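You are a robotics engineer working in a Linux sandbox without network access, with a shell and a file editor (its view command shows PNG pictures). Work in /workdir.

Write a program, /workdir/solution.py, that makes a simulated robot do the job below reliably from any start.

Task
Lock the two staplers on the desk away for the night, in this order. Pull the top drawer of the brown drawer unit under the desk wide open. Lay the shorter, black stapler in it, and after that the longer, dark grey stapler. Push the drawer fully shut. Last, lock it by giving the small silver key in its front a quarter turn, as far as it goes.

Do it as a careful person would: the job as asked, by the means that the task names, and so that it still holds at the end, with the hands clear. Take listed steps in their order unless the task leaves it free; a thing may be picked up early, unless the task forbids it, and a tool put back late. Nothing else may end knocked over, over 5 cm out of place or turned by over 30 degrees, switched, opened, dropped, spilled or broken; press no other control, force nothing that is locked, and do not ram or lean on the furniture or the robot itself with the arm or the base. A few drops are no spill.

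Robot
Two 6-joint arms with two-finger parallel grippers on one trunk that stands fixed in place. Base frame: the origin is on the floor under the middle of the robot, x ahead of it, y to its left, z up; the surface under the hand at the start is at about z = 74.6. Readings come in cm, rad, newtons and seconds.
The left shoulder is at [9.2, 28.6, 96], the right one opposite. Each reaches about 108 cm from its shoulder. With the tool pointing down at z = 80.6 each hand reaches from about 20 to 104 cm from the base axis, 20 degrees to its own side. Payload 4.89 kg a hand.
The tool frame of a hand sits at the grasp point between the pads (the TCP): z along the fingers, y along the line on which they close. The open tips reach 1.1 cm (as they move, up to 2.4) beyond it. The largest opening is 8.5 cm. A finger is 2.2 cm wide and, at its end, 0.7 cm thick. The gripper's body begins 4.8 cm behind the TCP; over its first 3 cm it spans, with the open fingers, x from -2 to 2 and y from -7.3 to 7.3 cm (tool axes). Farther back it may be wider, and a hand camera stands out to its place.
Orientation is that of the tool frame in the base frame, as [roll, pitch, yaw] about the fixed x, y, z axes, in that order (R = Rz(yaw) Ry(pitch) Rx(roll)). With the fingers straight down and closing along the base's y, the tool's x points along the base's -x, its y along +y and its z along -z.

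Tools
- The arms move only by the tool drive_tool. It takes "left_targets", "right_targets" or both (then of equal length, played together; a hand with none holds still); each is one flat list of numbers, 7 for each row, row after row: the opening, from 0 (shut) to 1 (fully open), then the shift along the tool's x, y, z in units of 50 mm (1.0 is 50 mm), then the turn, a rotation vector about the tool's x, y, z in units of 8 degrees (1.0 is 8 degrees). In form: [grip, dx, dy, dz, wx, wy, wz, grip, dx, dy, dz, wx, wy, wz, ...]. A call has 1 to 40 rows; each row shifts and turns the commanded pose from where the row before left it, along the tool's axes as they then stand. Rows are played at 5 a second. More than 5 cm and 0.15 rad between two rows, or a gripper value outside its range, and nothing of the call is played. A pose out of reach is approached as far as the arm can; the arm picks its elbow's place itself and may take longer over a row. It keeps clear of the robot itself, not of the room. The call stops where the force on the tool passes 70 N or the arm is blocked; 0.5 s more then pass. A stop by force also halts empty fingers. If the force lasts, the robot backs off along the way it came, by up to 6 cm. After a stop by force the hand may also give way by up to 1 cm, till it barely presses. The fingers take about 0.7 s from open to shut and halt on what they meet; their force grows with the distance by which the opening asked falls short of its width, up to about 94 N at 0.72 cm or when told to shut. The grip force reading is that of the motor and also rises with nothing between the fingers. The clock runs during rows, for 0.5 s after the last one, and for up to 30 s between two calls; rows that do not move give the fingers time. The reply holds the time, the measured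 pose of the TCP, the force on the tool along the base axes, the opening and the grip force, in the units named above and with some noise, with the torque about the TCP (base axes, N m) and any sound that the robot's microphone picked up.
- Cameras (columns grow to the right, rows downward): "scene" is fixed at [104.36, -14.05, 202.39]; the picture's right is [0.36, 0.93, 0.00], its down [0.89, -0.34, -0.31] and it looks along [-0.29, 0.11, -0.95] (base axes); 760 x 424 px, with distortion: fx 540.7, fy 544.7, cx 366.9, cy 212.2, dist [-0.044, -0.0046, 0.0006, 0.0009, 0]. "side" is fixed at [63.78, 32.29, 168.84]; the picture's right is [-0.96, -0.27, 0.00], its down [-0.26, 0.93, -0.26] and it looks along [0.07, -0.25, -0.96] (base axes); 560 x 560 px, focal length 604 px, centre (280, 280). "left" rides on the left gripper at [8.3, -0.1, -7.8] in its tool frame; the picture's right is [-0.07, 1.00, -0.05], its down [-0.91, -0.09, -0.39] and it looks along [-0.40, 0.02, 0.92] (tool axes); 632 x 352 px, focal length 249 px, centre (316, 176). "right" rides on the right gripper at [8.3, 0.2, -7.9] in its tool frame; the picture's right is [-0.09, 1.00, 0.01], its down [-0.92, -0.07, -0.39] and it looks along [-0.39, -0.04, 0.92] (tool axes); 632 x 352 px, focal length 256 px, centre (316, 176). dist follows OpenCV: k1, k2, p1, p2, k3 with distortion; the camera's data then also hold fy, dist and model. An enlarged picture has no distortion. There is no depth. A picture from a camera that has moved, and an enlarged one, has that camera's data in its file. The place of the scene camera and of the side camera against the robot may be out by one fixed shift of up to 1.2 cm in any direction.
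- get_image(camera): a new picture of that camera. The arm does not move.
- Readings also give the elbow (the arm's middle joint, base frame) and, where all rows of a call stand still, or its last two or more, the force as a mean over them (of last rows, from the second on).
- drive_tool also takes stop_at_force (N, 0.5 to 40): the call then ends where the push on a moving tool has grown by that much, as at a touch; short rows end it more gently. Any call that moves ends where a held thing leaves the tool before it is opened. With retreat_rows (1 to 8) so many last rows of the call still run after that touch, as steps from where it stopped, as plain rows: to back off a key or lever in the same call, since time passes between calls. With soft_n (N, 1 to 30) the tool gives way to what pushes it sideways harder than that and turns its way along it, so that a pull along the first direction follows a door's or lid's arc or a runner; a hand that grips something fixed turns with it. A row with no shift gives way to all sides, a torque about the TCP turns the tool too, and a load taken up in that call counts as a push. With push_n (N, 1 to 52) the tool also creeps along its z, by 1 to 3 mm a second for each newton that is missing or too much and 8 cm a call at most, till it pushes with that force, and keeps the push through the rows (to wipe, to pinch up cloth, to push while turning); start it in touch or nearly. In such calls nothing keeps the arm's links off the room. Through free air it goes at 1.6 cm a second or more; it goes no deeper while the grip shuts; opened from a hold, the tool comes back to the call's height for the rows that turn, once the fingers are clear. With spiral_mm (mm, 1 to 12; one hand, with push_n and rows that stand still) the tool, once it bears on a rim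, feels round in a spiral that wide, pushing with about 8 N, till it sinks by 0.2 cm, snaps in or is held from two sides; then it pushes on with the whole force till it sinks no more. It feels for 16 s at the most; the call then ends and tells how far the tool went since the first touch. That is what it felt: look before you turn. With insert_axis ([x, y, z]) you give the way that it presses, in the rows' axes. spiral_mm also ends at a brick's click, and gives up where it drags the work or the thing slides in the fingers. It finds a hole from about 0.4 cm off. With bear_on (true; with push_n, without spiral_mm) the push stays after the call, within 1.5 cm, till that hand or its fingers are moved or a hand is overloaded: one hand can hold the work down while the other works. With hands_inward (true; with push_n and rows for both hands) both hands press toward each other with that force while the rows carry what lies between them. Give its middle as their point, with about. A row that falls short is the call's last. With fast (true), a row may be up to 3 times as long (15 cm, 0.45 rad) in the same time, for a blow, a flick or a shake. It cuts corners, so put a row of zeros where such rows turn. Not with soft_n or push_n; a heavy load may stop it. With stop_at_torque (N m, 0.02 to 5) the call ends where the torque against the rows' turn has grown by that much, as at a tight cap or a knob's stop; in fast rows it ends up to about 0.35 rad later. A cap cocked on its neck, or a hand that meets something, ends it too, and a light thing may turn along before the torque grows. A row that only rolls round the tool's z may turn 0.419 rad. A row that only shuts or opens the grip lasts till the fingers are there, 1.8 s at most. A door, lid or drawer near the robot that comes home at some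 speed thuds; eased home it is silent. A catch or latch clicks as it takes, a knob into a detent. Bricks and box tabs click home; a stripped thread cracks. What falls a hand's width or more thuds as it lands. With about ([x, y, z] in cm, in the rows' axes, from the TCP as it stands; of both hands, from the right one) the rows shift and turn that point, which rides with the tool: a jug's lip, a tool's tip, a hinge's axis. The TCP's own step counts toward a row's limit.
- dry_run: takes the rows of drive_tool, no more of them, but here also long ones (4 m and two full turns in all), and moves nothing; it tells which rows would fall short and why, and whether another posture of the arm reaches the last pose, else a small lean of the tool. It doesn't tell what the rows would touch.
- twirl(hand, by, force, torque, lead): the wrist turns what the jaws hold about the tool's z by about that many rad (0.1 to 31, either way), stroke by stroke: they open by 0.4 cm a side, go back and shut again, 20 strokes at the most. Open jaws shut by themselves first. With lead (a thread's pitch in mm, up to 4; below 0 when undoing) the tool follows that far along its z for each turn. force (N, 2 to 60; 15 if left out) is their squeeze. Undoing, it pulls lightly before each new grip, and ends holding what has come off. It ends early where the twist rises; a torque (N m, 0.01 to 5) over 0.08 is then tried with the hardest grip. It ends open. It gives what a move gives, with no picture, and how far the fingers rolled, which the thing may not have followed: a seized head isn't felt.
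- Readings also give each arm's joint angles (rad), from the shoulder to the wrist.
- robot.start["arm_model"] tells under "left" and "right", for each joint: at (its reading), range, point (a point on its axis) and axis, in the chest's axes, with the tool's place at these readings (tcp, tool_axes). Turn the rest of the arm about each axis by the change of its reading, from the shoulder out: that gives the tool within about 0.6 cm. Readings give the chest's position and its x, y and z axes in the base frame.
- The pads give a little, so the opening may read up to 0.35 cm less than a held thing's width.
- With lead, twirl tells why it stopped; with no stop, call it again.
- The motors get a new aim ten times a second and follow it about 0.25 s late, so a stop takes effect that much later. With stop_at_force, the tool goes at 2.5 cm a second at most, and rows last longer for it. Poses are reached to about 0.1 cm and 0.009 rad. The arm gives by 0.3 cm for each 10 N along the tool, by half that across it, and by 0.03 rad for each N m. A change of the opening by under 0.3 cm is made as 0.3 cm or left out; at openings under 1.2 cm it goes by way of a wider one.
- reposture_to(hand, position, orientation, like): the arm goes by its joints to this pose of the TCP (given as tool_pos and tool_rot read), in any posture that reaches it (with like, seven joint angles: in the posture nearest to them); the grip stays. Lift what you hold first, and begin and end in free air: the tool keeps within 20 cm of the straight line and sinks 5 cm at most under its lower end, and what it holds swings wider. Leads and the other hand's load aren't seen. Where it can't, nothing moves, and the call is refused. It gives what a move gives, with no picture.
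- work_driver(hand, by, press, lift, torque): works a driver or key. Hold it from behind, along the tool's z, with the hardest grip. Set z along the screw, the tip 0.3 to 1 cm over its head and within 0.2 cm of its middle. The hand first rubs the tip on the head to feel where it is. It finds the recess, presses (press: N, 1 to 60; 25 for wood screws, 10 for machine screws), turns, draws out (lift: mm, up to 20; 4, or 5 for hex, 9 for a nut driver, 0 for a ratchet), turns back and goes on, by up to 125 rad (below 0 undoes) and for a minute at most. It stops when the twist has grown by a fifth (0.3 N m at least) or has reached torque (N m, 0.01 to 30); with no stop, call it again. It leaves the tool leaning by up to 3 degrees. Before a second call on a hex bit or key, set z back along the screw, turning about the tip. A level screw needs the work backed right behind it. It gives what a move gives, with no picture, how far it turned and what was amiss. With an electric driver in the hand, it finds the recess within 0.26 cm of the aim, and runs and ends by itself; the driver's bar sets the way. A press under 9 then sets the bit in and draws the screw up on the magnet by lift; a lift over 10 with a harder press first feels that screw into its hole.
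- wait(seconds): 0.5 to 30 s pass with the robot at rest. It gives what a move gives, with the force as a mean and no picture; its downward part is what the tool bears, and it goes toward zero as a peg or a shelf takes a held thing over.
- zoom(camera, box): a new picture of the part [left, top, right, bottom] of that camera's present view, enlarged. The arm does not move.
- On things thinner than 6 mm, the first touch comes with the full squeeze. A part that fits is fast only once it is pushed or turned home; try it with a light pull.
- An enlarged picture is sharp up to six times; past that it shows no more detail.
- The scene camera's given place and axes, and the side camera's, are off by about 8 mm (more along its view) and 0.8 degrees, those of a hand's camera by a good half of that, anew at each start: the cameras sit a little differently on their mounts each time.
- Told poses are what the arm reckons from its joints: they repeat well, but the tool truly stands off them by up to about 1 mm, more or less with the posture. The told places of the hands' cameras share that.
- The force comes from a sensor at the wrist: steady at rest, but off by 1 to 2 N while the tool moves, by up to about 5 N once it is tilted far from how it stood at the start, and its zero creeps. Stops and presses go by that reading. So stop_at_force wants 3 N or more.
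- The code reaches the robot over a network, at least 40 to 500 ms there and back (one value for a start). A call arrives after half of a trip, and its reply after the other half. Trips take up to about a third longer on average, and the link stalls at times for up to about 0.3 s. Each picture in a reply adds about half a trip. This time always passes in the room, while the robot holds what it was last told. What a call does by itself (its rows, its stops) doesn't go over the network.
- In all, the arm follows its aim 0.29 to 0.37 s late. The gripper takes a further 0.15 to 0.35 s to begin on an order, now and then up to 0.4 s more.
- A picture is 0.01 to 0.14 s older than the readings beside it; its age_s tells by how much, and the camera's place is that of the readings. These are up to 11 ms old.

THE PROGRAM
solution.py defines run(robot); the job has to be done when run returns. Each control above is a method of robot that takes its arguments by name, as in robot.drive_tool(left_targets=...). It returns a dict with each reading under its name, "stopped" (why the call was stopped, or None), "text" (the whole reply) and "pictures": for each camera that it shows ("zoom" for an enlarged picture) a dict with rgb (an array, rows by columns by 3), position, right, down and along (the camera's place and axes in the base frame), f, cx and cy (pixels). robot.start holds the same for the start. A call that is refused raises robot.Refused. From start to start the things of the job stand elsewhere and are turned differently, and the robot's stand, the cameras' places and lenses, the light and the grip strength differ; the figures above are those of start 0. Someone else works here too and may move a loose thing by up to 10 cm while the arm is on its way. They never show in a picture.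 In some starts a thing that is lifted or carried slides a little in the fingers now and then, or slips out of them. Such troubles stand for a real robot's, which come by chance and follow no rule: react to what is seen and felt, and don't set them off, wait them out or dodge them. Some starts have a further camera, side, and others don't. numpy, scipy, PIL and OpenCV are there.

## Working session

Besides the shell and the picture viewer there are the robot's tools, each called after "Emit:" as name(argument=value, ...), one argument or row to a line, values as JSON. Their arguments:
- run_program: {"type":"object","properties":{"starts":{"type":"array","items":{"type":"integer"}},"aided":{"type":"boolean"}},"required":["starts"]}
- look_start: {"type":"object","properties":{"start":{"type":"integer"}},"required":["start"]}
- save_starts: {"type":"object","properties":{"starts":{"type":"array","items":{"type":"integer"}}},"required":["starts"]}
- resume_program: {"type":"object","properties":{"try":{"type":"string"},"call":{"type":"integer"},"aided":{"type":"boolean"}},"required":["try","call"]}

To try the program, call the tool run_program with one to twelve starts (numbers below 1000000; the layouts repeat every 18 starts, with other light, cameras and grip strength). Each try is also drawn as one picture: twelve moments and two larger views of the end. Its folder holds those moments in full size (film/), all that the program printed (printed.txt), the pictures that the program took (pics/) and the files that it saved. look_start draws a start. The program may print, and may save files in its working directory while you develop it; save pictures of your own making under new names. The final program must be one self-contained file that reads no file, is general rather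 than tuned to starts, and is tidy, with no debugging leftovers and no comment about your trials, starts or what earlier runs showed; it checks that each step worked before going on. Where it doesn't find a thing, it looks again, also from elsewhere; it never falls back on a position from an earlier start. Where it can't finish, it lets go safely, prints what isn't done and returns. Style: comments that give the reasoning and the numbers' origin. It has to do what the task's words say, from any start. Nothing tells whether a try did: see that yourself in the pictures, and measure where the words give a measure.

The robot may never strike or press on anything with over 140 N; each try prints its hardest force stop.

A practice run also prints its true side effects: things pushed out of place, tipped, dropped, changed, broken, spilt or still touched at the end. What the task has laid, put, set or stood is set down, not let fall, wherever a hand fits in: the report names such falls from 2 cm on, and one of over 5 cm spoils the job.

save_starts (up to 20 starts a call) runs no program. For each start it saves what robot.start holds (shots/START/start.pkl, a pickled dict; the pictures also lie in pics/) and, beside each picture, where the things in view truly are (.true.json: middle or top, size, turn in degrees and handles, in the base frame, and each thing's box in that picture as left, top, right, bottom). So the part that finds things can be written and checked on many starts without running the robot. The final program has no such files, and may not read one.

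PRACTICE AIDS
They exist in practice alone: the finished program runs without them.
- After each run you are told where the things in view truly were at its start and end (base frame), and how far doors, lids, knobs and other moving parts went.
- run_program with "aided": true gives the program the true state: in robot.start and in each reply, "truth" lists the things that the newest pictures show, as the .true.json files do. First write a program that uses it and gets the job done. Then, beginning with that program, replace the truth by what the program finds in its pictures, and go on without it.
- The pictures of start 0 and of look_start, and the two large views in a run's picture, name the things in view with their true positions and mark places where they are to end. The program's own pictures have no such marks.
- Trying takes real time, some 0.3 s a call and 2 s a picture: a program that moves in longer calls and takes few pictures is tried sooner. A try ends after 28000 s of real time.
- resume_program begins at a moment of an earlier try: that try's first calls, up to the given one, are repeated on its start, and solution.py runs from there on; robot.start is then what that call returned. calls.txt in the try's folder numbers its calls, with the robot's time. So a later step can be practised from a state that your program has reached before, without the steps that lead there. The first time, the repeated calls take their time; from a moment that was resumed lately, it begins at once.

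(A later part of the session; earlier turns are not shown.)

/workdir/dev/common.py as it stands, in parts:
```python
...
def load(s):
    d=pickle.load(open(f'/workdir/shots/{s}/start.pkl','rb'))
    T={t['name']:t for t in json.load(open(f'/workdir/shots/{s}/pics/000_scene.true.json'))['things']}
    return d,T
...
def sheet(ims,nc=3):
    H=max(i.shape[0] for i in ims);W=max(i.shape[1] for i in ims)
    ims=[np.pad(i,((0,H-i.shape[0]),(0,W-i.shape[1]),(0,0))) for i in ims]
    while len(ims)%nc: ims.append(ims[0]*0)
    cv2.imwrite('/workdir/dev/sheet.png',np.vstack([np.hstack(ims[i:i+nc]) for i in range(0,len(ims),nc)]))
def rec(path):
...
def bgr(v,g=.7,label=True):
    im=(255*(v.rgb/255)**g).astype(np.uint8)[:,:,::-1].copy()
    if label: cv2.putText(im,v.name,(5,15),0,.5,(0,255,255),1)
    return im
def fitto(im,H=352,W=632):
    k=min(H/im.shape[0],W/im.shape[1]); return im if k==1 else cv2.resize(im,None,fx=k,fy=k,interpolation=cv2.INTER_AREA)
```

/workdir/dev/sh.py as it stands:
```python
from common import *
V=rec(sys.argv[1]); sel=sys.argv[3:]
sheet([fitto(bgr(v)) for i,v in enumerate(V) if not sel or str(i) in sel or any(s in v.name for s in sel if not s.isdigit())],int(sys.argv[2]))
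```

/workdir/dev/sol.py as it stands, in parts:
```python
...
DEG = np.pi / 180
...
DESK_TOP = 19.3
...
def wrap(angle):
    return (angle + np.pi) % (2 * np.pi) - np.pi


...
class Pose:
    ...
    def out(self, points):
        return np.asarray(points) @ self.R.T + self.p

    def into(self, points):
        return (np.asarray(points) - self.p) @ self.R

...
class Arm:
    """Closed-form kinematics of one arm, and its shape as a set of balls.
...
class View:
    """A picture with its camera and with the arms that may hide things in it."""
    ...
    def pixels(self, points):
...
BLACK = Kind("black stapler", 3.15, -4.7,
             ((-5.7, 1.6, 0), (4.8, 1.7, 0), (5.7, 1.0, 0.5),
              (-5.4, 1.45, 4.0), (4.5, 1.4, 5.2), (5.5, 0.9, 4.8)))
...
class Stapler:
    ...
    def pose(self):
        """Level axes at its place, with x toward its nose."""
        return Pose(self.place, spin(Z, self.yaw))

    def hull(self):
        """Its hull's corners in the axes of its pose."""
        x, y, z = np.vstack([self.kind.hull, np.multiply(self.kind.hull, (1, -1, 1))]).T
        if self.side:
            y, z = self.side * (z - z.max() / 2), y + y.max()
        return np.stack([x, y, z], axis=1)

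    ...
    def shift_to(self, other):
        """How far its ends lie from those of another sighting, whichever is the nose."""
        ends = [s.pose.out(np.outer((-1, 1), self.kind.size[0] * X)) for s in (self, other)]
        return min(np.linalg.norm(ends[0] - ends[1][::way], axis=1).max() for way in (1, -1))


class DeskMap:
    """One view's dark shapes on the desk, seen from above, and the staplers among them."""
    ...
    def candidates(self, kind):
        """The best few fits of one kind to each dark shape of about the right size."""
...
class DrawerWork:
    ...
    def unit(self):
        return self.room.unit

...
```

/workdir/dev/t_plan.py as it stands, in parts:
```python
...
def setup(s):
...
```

View /workdir/dev/sheet.png

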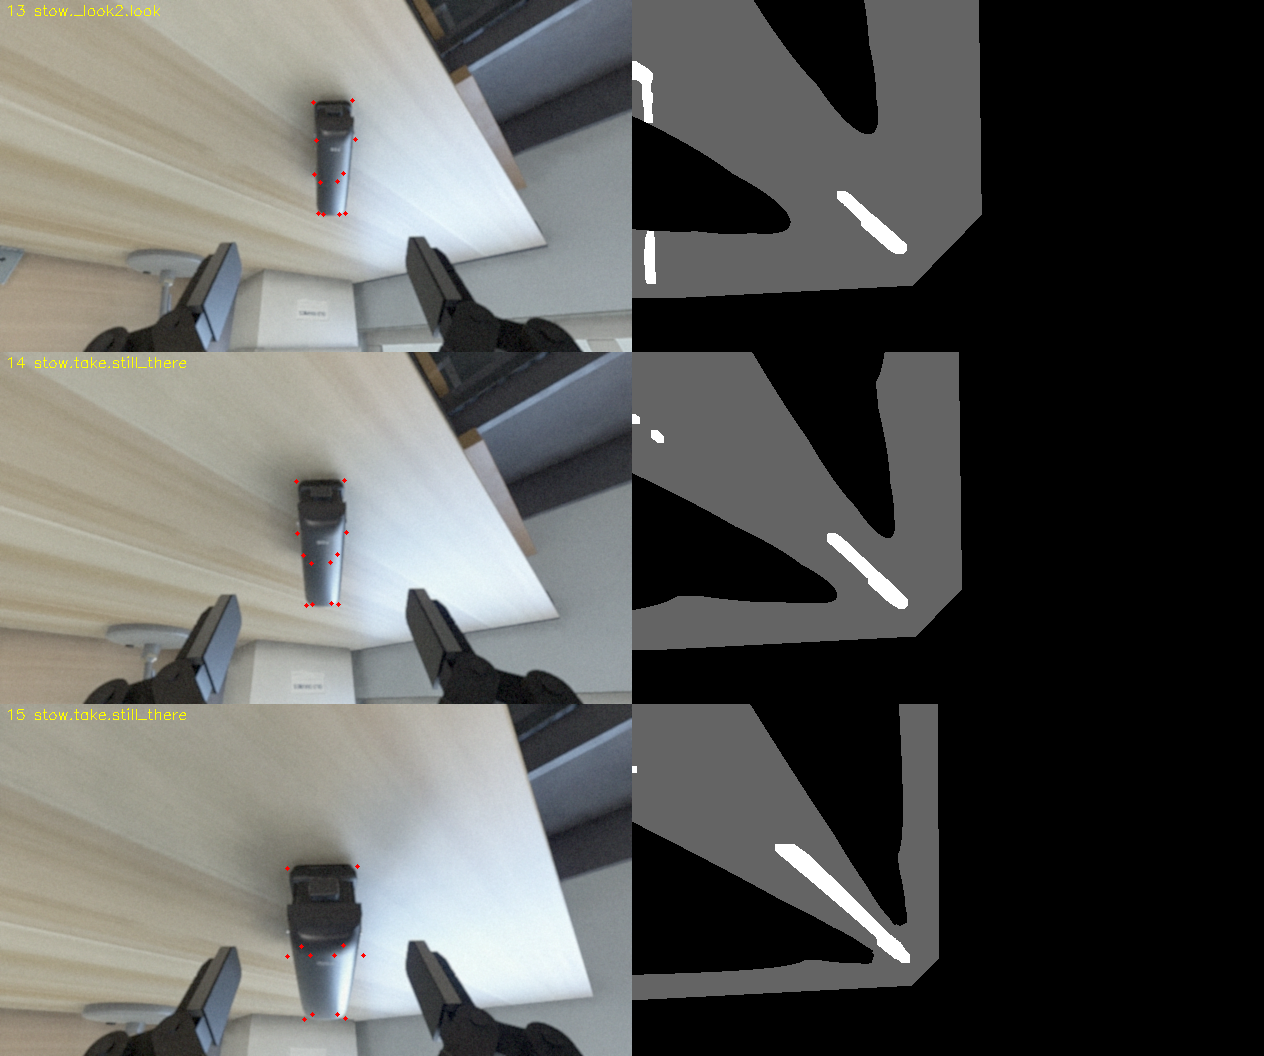

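```bash
cd /workdir/dev; python3 - <<'E'
from common import *
V=rec('007_start69')
print([ (v.name.split()[0],v.cam) for v in V][12:40])
E
python3 sh.py 007_start69 2 19 20 21 22
```

```text
[('12', 'left'), ('13', 'left'), ('14', 'left'), ('15', 'left'), ('16', 'left'), ('17', 'left'), ('18', 'left'), ('19', 'scene'), ('20', 'right'), ('21', 'left'), ('22', 'side'), ('23', 'left'), ('24', 'left'), ('25', 'left'), ('26', 'right'), ('27', 'right'), ('28', 'scene'), ('29', 'right'), ('30', 'left'), ('31', 'side'), ('32', 'scene'), ('33', 'right'), ('34', 'left'), ('35', 'side'), ('36', 'left'), ('37', 'left'), ('38', 'left'), ('39', 'right')]
```

View /workdir/dev/sheet.png

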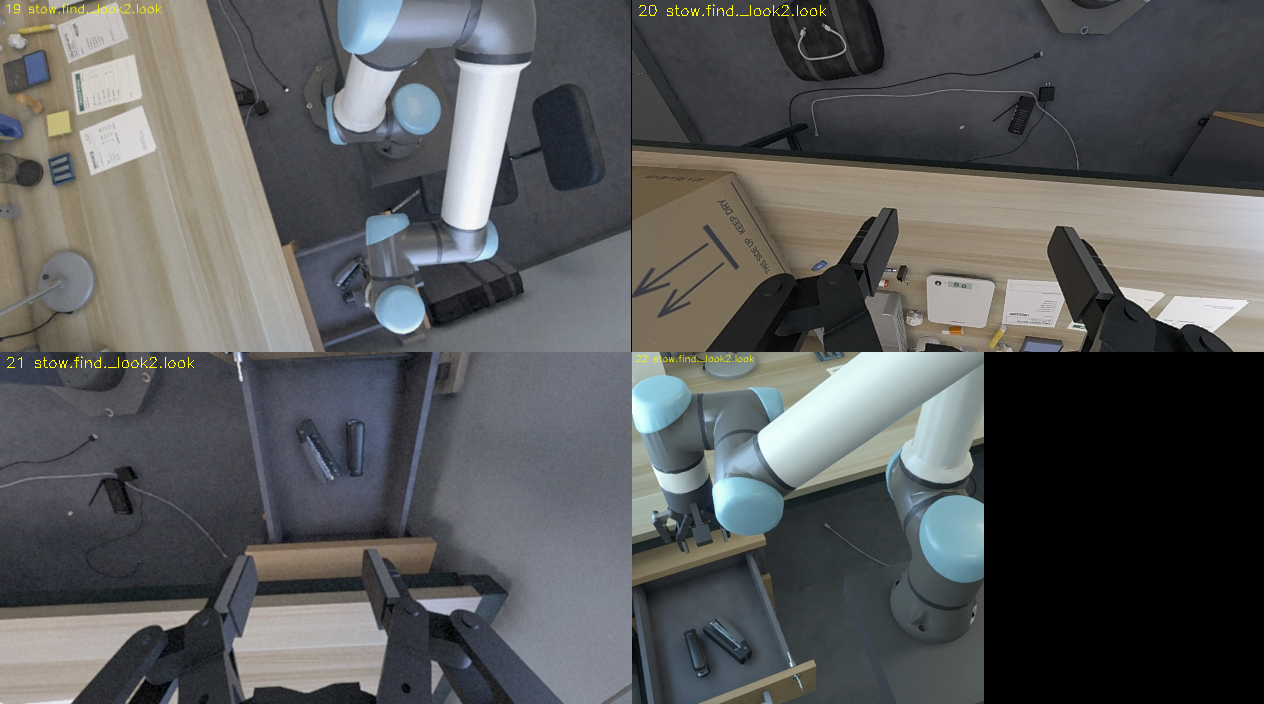

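```bash
cd /workdir/dev; grep "pic" ../runs/007_start63/log.txt | sed -n 15,36p | tr -s ' ' | tr '\n' ';'; echo; grep "pic" ../runs/007_start58/log.txt | sed -n 15,28p | tr -s ' ' | tr '\n' ';'; cat > t2.py <<'E'
from t_stap import *
ims=[]
for run in ('007_start63','007_start58'):
  V=rec(run); n=0
  for i,v in enumerate(V):
    if v.cam!='left' or not any(k[3] for k in v.known): continue
    n+=1
    if n>3: break
    k=[k for k in v.known if k[3]][0]; s=Stapler(BLACK,k[1],k[2],k[3])
    if n==1: print({a:b for a,b in v.T['black stapler'].items() if a!='box'}); print(v.T['black stapler lever'])
    M=DeskMap(v,v.F); print(run,i,[(c.side,round(wrap(c.yaw-s.yaw)/DEG),round(c.score,2)) for c in M.candidates(BLACK) if c.shift_to(s)<4][:6])
    c=v.pixels(s.place).astype(int); im=cv2.getRectSubPix(bgr(v,label=False),(200,200),tuple(map(float,c))); im=cv2.resize(im,None,fx=2,fy=2,interpolation=cv2.INTER_CUBIC)
    cv2.polylines(im,[cv2.convexHull(((v.pixels(s.pose.out(s.hull()))-c)*2+200).astype(np.int32))],True,(0,0,255),1)
    ims.append(im)
sheet(ims,3)
E
python3 t2.py
```

```text
 pic 14 stow.take.still_there left; pic 15 stow.take.still_there left; pic 16 stow.find._look2.look scene; pic 17 stow.find._look2.look right; pic 18 stow.find._look2.look left; pic 19 stow.find._look2.look side; pic 20 stow._look2.look left; pic 21 stow.take.still_there left; pic 22 stow.take.still_there left; pic 23 stow.find._look2.look scene; pic 24 stow.find._look2.look right; pic 25 stow.find._look2.look left; pic 26 stow.find._look2.look side; pic 27 stow._look2.look left; pic 28 stow._look2.look left; pic 29 stow._look2.look left; pic 30 stow._look2.look left; pic 31 stow._look2.look left; pic 32 stow.take.still_there left; pic 33 stow.take.still_there left; pic 34 stow._look2.look left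; pic 35 stow.take.still_there left;
 pic 14 stow.take.still_there left; pic 15 stow.take.still_there left; pic 16 stow.find._look2.look scene; pic 17 stow.find._look2.look right; pic 18 stow.find._look2.look left; pic 19 stow.find._look2.look side; pic 20 stow._look2.look left; pic 21 stow._look2.look left; pic 22 stow.take.still_there left; pic 23 stow.take.still_there left; pic 24 stow._look2.look left; pic 25 stow.take.still_there left; pic 26 stow.take.still_there left; pic 27 shut.holding_handle.look left;{'name': 'black stapler', 'centre': [67.5, 65.0, 76.8], 'size': [3.4, 11.8, 3.2], 'yaw': 178.0, 'tilt': 91, 'foot_top_z': [75.1, 78.6]}
{'name': 'black stapler lever', 'centre': [66.0, 67.2, 76.8], 'handles': [[67.4, 70.2, 76.8]], 'moves': 'turns', 'axis': [0.02, 0.0, -1.0], 'pivot': [63.3, 62.5, 76.8], 'now': -0.0, 'shut_open': [0.0, 12.0]}
007_start63 20 [(0, 16, np.float64(0.66)), (1, 0, np.float64(0.82)), (-1, 7, np.float64(0.82)), (0, -164, np.float64(0.69)), (1, -177, np.float64(0.74)), (-1, -171, np.float64(0.74))]
007_start63 21 [(0, 18, np.float64(0.63)), (1, -2, np.float64(0.77)), (-1, 7, np.float64(0.76)), (0, -166, np.float64(0.68)), (1, -176, np.float64(0.7)), (-1, -171, np.float64(0.69))]
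007_start63 22 [(1, 0, np.float64(0.54)), (0, 176, np.float64(0.55))]
{'name': 'black stapler', 'centre': [76.8, 51.0, 77.4], 'size': [3.4, 11.8, 3.2], 'yaw': -70.0, 'tilt': 91, 'foot_top_z': [75.6, 79.1]}
{'name': 'black stapler lever', 'centre': [75.4, 48.8, 77.3], 'handles': [[72.0, 49.0, 77.4]], 'moves': 'turns', 'axis': [-0.01, 0.02, -1.0], 'pivot': [80.7, 48.0, 77.3], 'now': -0.0, 'shut_open': [0.0, 12.0]}
007_start58 21 [(0, 4, np.float64(0.72)), (1, -6, np.float64(0.93)), (-1, 1, np.float64(0.93)), (0, -173, np.float64(0.71)), (1, 174, np.float64(0.84)), (-1, 179, np.float64(0.85))]
007_start58 22 [(0, -6, np.float64(0.75)), (1, -6, np.float64(0.92)), (-1, -1, np.float64(0.93)), (0, 171, np.float64(0.75)), (1, 177, np.float64(0.83)), (-1, 176, np.float64(0.84))]
007_start58 23 [(0, -5, np.float64(0.71)), (1, -6, np.float64(0.85)), (-1, -1, np.float64(0.86)), (0, 170, np.float64(0.69)), (1, 169, np.float64(0.79)), (-1, 175, np.float64(0.79))]
```

View /workdir/dev/sheet.png

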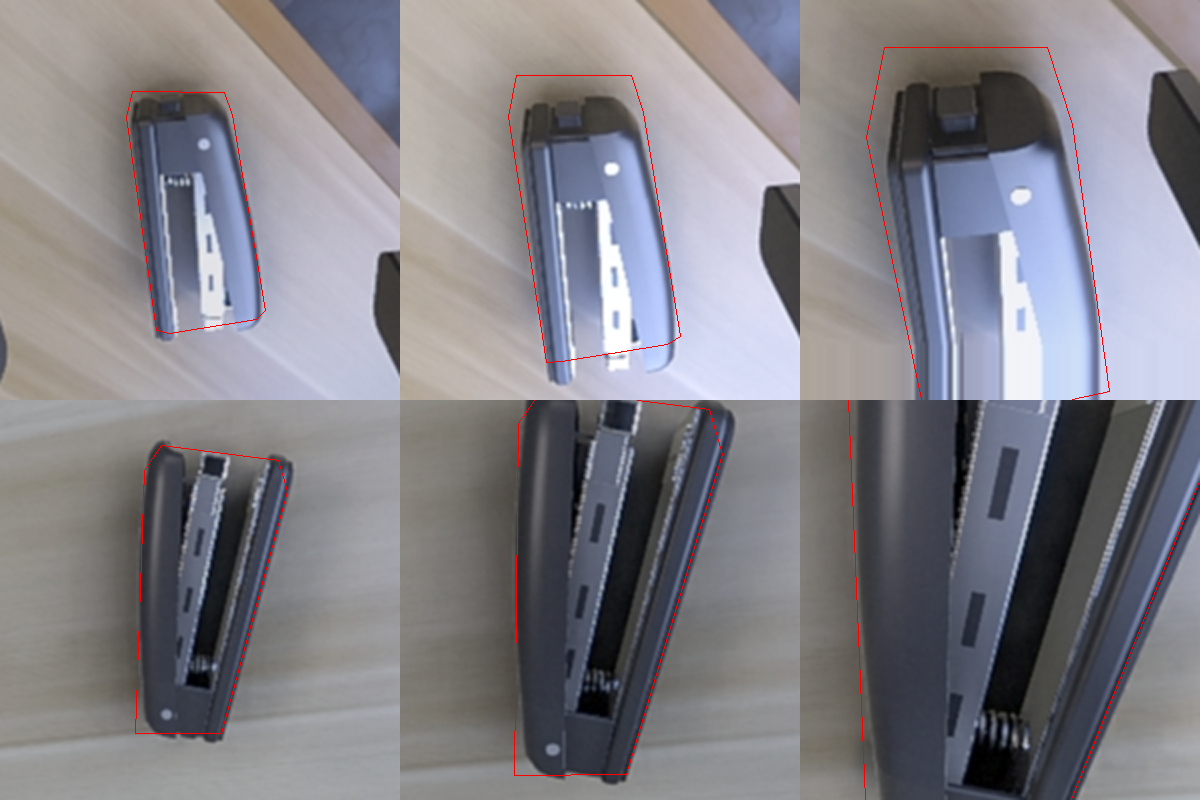

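```bash
cd /workdir/dev; python3 t_plan.py | sed -e 's/\[route[^]]*\]//g; s/ [0-9.]*s\b//g' | cut -c1-230; python3 - <<'E'
from t_plan import *
for s in range(18):
    b,D,S=setup(s); F=S.frame; print(s,'L',F.into(S.left.shoulder)[:2].round(),'R',F.into(S.right.shoulder)[:2].round(),*[(*F.into(x.place)[:2].round().astype(int).tolist(),round(wrap(x.yaw-b.room.unit.yaw)/DEG)) for x in b.room.staplers.values()])
E
```

```text
0 (30, 0, 0, 1, 1)  b:l l20 o8.5 s0 v[3] ->[15 -5] g:l l10 o8.5 s0 v[15] ->[15  5] (30, 0, 0, 1, 1)  key(20, 1, -1)  
1 (30, 0, 0, 1, 1)  b:l l10 o8.5 s0 v[15] ->[15 -5] g:r l0 o8.5 s0 v[] ->[-19  50] g:l l10 o8.5 s0 v[15] ->[15  5] (30, 0, 0, 1, 1)  key(20, 1, -1)  
2 (30, 0, 0, 1, 1)  b:l l0 o8.5 s0 v[15] ->[15 -5] g:l l0 o8.5 s0 v[15] ->[15  5] (30, 0, 0, 1, 1)  key(20, 1, -1)  
3 (30, 0, 0, 1, 1)  b:l l0 o8.5 s0 v[15] ->[15 -5] g:r l0 o8.5 s0 v[] ->[-19  50] g:l l10 o8.5 s0 v[3] ->[15  5] (30, 0, 0, 1, 1)  key(20, 1, -1)  
4 (30, 0, 0, 1, 1) b:l l0 o8.5 s0 v[3] ->[15 -5] g:l l0 o8.5 s0 v[3] ->[15  5] (30, 0, 0, 1, 1) key(20, 1, -1) 
5 (30, 0, 0, 1, 1)  b:l l0 o8.5 s0 v[30] ->[15 -5] g:r l0 o8.5 s0 v[] ->[-19  50] g:l l10 o8.5 s0 v[15] ->[15  5] (30, 0, 0, 1, 1)  key(20, 1, -1)  
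6 (40, 0, 2.5, 1, 1)  b:l l30 o8.5-2 v[15] ->[12 -5] g:r l0 o8.5 s0 v[] ->[-19  50] g:l l30 o8.5 s0 v[15] ->[12  5] (40, 0, 2.5, 1, 1) key(20, 1, -1)  
7 (40, 0, 0, 1, 1)  b:l l30 o8.5-2 v[15] ->[12 -5] g:l l20 o8.5 s0 v[15] ->[15  5] (40, 0, 0, 1, 1) key(20, 1, -1)  
8 (30, 0, 0, 1, 1)  b:l l10 o8.5 s0 v[15] ->[15 -5] g:l l0 o8.5 s0 v[15] ->[15  5] (30, 0, 0, 1, 1) key(20, 1, -1)  
9 (30, 0, 0, 1, 1) b:l l0 o8.5 s0 v[3] ->[15 -5] g:l l0 o8.5 s0 v[3] ->[15  5] (30, 0, 0, 1, 1) key(20, 1, -1) 
10 (30, 0, 0, 1, 1)  b:l l0 o8.5 s0 v[3] ->[15 -5] g:l l10 o8.5 s0 v[3] ->[15  5] (30, 0, 0, 1, 1) key(20, 1, -1)  
11 (30, 0, 0, 1, 1)  b:r l0 o8.5 s0 v[] ->[-19  50] b:l l10 o8.5 s0 v[3] ->[15 -5] g:l l30 o8.5 s2 v[3] ->[12  5] (30, 0, 0, 1, 1)  key(20, 1, -1)  
12 (30, 0, 0, 1, 1)  b:r l30 o8.5 s0 v[] ->[-19  50] b:l l10 o8.5 s0 v[15] ->[15 -5] g:l l20 o8.5 s0 v[15] ->[15  5] (30, 0, 0, 1, 1)  key(20, 1, -1)  
13 (30, 0, 0, 1, 1)  b:r l0 o8.5 s0 v[] ->[-19  50] b:l l20 o8.5 s0 v[15] ->[15 -5] g:l l30 o8.5 s0 v[3] ->[12  5] (30, 0, 0, 1, 1)  key(20, 1, -1)  
14 (30, 0, 0, 1, 1)  b:l l20 o8.5 s0 v[3] ->[15 -5] g:r l0 o8.5 s0 v[] ->[-19  50] g:l l0 o8.5 s0 v[3] ->[15  5] (30, 0, 0, 1, 1)  key(20, 1, -1)  
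15 (30, 0, 0, 1, 1) b:l l0 o8.5 s0 v[3] ->[15 -5] g:l l0 o8.5 s0 v[3] ->[15  5] (30, 0, 0, 1, 1) key(-20, 1, 1) 
16 (30, 0, 0, 1, 1)  b:l l0 o8.5 s0 v[15] ->[15 -5] g:r l0 o8.5 s0 v[] ->[-19  50] g:l l10 o8.5 s0 v[15] ->[15  5] (30, 0, 0, 1, 1)  key(20, 1, -1)  
17 (30, 0, 0, 1, 1)  b:r l0 o8.5 s0 v[] ->[-19  50] b:l l10 o8.5 s0 v[15] ->[15 -5] g:r l0 o8.5 s0 v[] ->[-19  50] g:l l10 o8.5 s0 v[15] ->[15  5] (30, 0, 0, 1, 1)  key(20, 1, -1)  
0 L [75. 48.] R [ 20. 111.] (-22, 41, 172) (-13, 72, -49)
1 L [75. 50.] R [ 14. 108.] (-16, 67, -48) (-29, 74, -92)
2 L [69. 49.] R [ 14. 112.] (-15, 39, -16) (-12, 71, -20)
3 L [72. 47.] R [ 14. 107.] (-12, 67, 57) (-21, 88, -82)
4 L [46. 45.] R [ 38. 129.] (-27, 47, -4) (-17, 61, 124)
5 L [77. 52.] R [ 14. 109.] (-11, 60, -29) (-24, 63, 48)
6 L [82. 56.] R [ 22. 114.] (-16, 33, -133) (-10, 71, 77)
7 L [82. 54.] R [ 16. 107.] (-23, 47, 177) (-13, 69, 172)
8 L [70. 52.] R [ 14. 115.] (-21, 48, -11) (-18, 68, -36)
9 L [48. 41.] R [ 43. 125.] (-19, 30, -96) (-11, 67, 131)
10 L [68. 43.] R [ 16. 109.] (-15, 76, 172) (-21, 63, 53)
11 L [74. 45.] R [ 14. 104.] (-42, 51, 118) (-20, 78, -69)
12 L [76. 49.] R [ 21. 112.] (-27, 31, -14) (-16, 82, -38)
13 L [78. 47.] R [ 18. 105.] (-34, 41, 83) (-15, 81, -53)
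14 L [69. 43.] R [ 16. 108.] (-27, 32, 159) (-23, 66, 83)
15 L [37. 40.] R [ 44. 124.] (-15, 36, -95) (-13, 68, 151)
16 L [74. 52.] R [ 14. 110.] (-13, 49, -112) (-11, 86, -11)
17 L [74. 53.] R [ 23. 119.] (-21, 73, -87) (-25, 87, 89)
```

```bash
cd /workdir/dev; cat chair.py | head -12; cat ed.py; python3 - <<'E'
from t_stap import *
V=rec('007_start69'); v=V[20]
def hit(v,px,z):
    d=v.camera.R@np.array([*((np.array(px)-v.centre)/v.focal),1]); o=v.F.into(v.camera.p); d=d@v.F.R; return o+d*(z-o[2])/d[2]
print(v.F.into(v.camera.p))
for px in((160,275),(103,170),(0,168),(5,215)): print(px,hit(v,px,DESK_TOP),hit(v,px,DESK_TOP+15))
a=Arm(load(0)[0],'left'); print(a.low,a.high,a.hand,a.upper,a.fore)
ims=[bgr(V[i]) for i in(20,26)]
for s in (4,9):
    d,T=load(s);arms=[Arm(d,h) for h in('left','right')]
    for c in('right','scene'): 
        w=View(d['pictures'][c],arms); w.name=f'{s} {c}'; ims.append(fitto(bgr(w)))
sheet(ims,2)
E
```

```text
from t_plan import *
def drawbox(im,v,box,frame,col=(0,0,255),k=1,off=(0,0)):
    for ax in range(3):
        for a,b in product((0,1),(0,1)):
            p=box.lo.copy(); i,j=(ax+1)%3,(ax+2)%3; p[i]=(box.lo,box.hi)[a][i]; p[j]=(box.lo,box.hi)[b][j]; q=p.copy(); q[ax]=box.hi[ax]
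            P=frame.out(box.pose.out(np.linspace(p,q,30))); P=P[v.camera.into(P)[:,2]>3]
            if len(P)>1: cv2.polylines(im,[((v.pixels(P)-off+.5)*k).astype(np.int32)],False,col,1)
if __name__=='__main__':
  ims=[]
  for s in starts():
    d,T=load(s);F=true_frame(T);arms=[Arm(d,h) for h in('left','right')]
    for c in('scene','side','left'):
def sub(p,*pairs):
    p='/workdir/dev/src/'+p; s=open(p).read()
    for a,b in pairs:
        assert s.count(a)>=1,a
        s=s.replace(a,b)
    open(p,'w').write(s)
def between(p,a,b,new):
    p='/workdir/dev/src/'+p; s=open(p).read(); i=s.index(a); j=s.index(b,i+1) if b else len(s)
    open(p,'w').write(s[:i]+new+s[j:])
[ 14.99 125.47  52.86]
(160, 275) [-41.49 172.63  19.3 ] [-16.25 151.55  34.3 ]
(103, 170) [ -6.76 172.44  19.3 ] [  2.96 151.45  34.3 ]
(0, 168) [ -8.29 197.75  19.3 ] [  2.12 165.44  34.3 ]
(5, 215) [-22.83 208.23  19.3 ] [ -5.93 171.24  34.3 ]
[-2.97 -1.66  0.03 -1.15 -2.97 -3.05] [2.97 1.95 2.86 4.76 2.97 3.05] 24.197823 42.49733796650579 39.19686387937036
```

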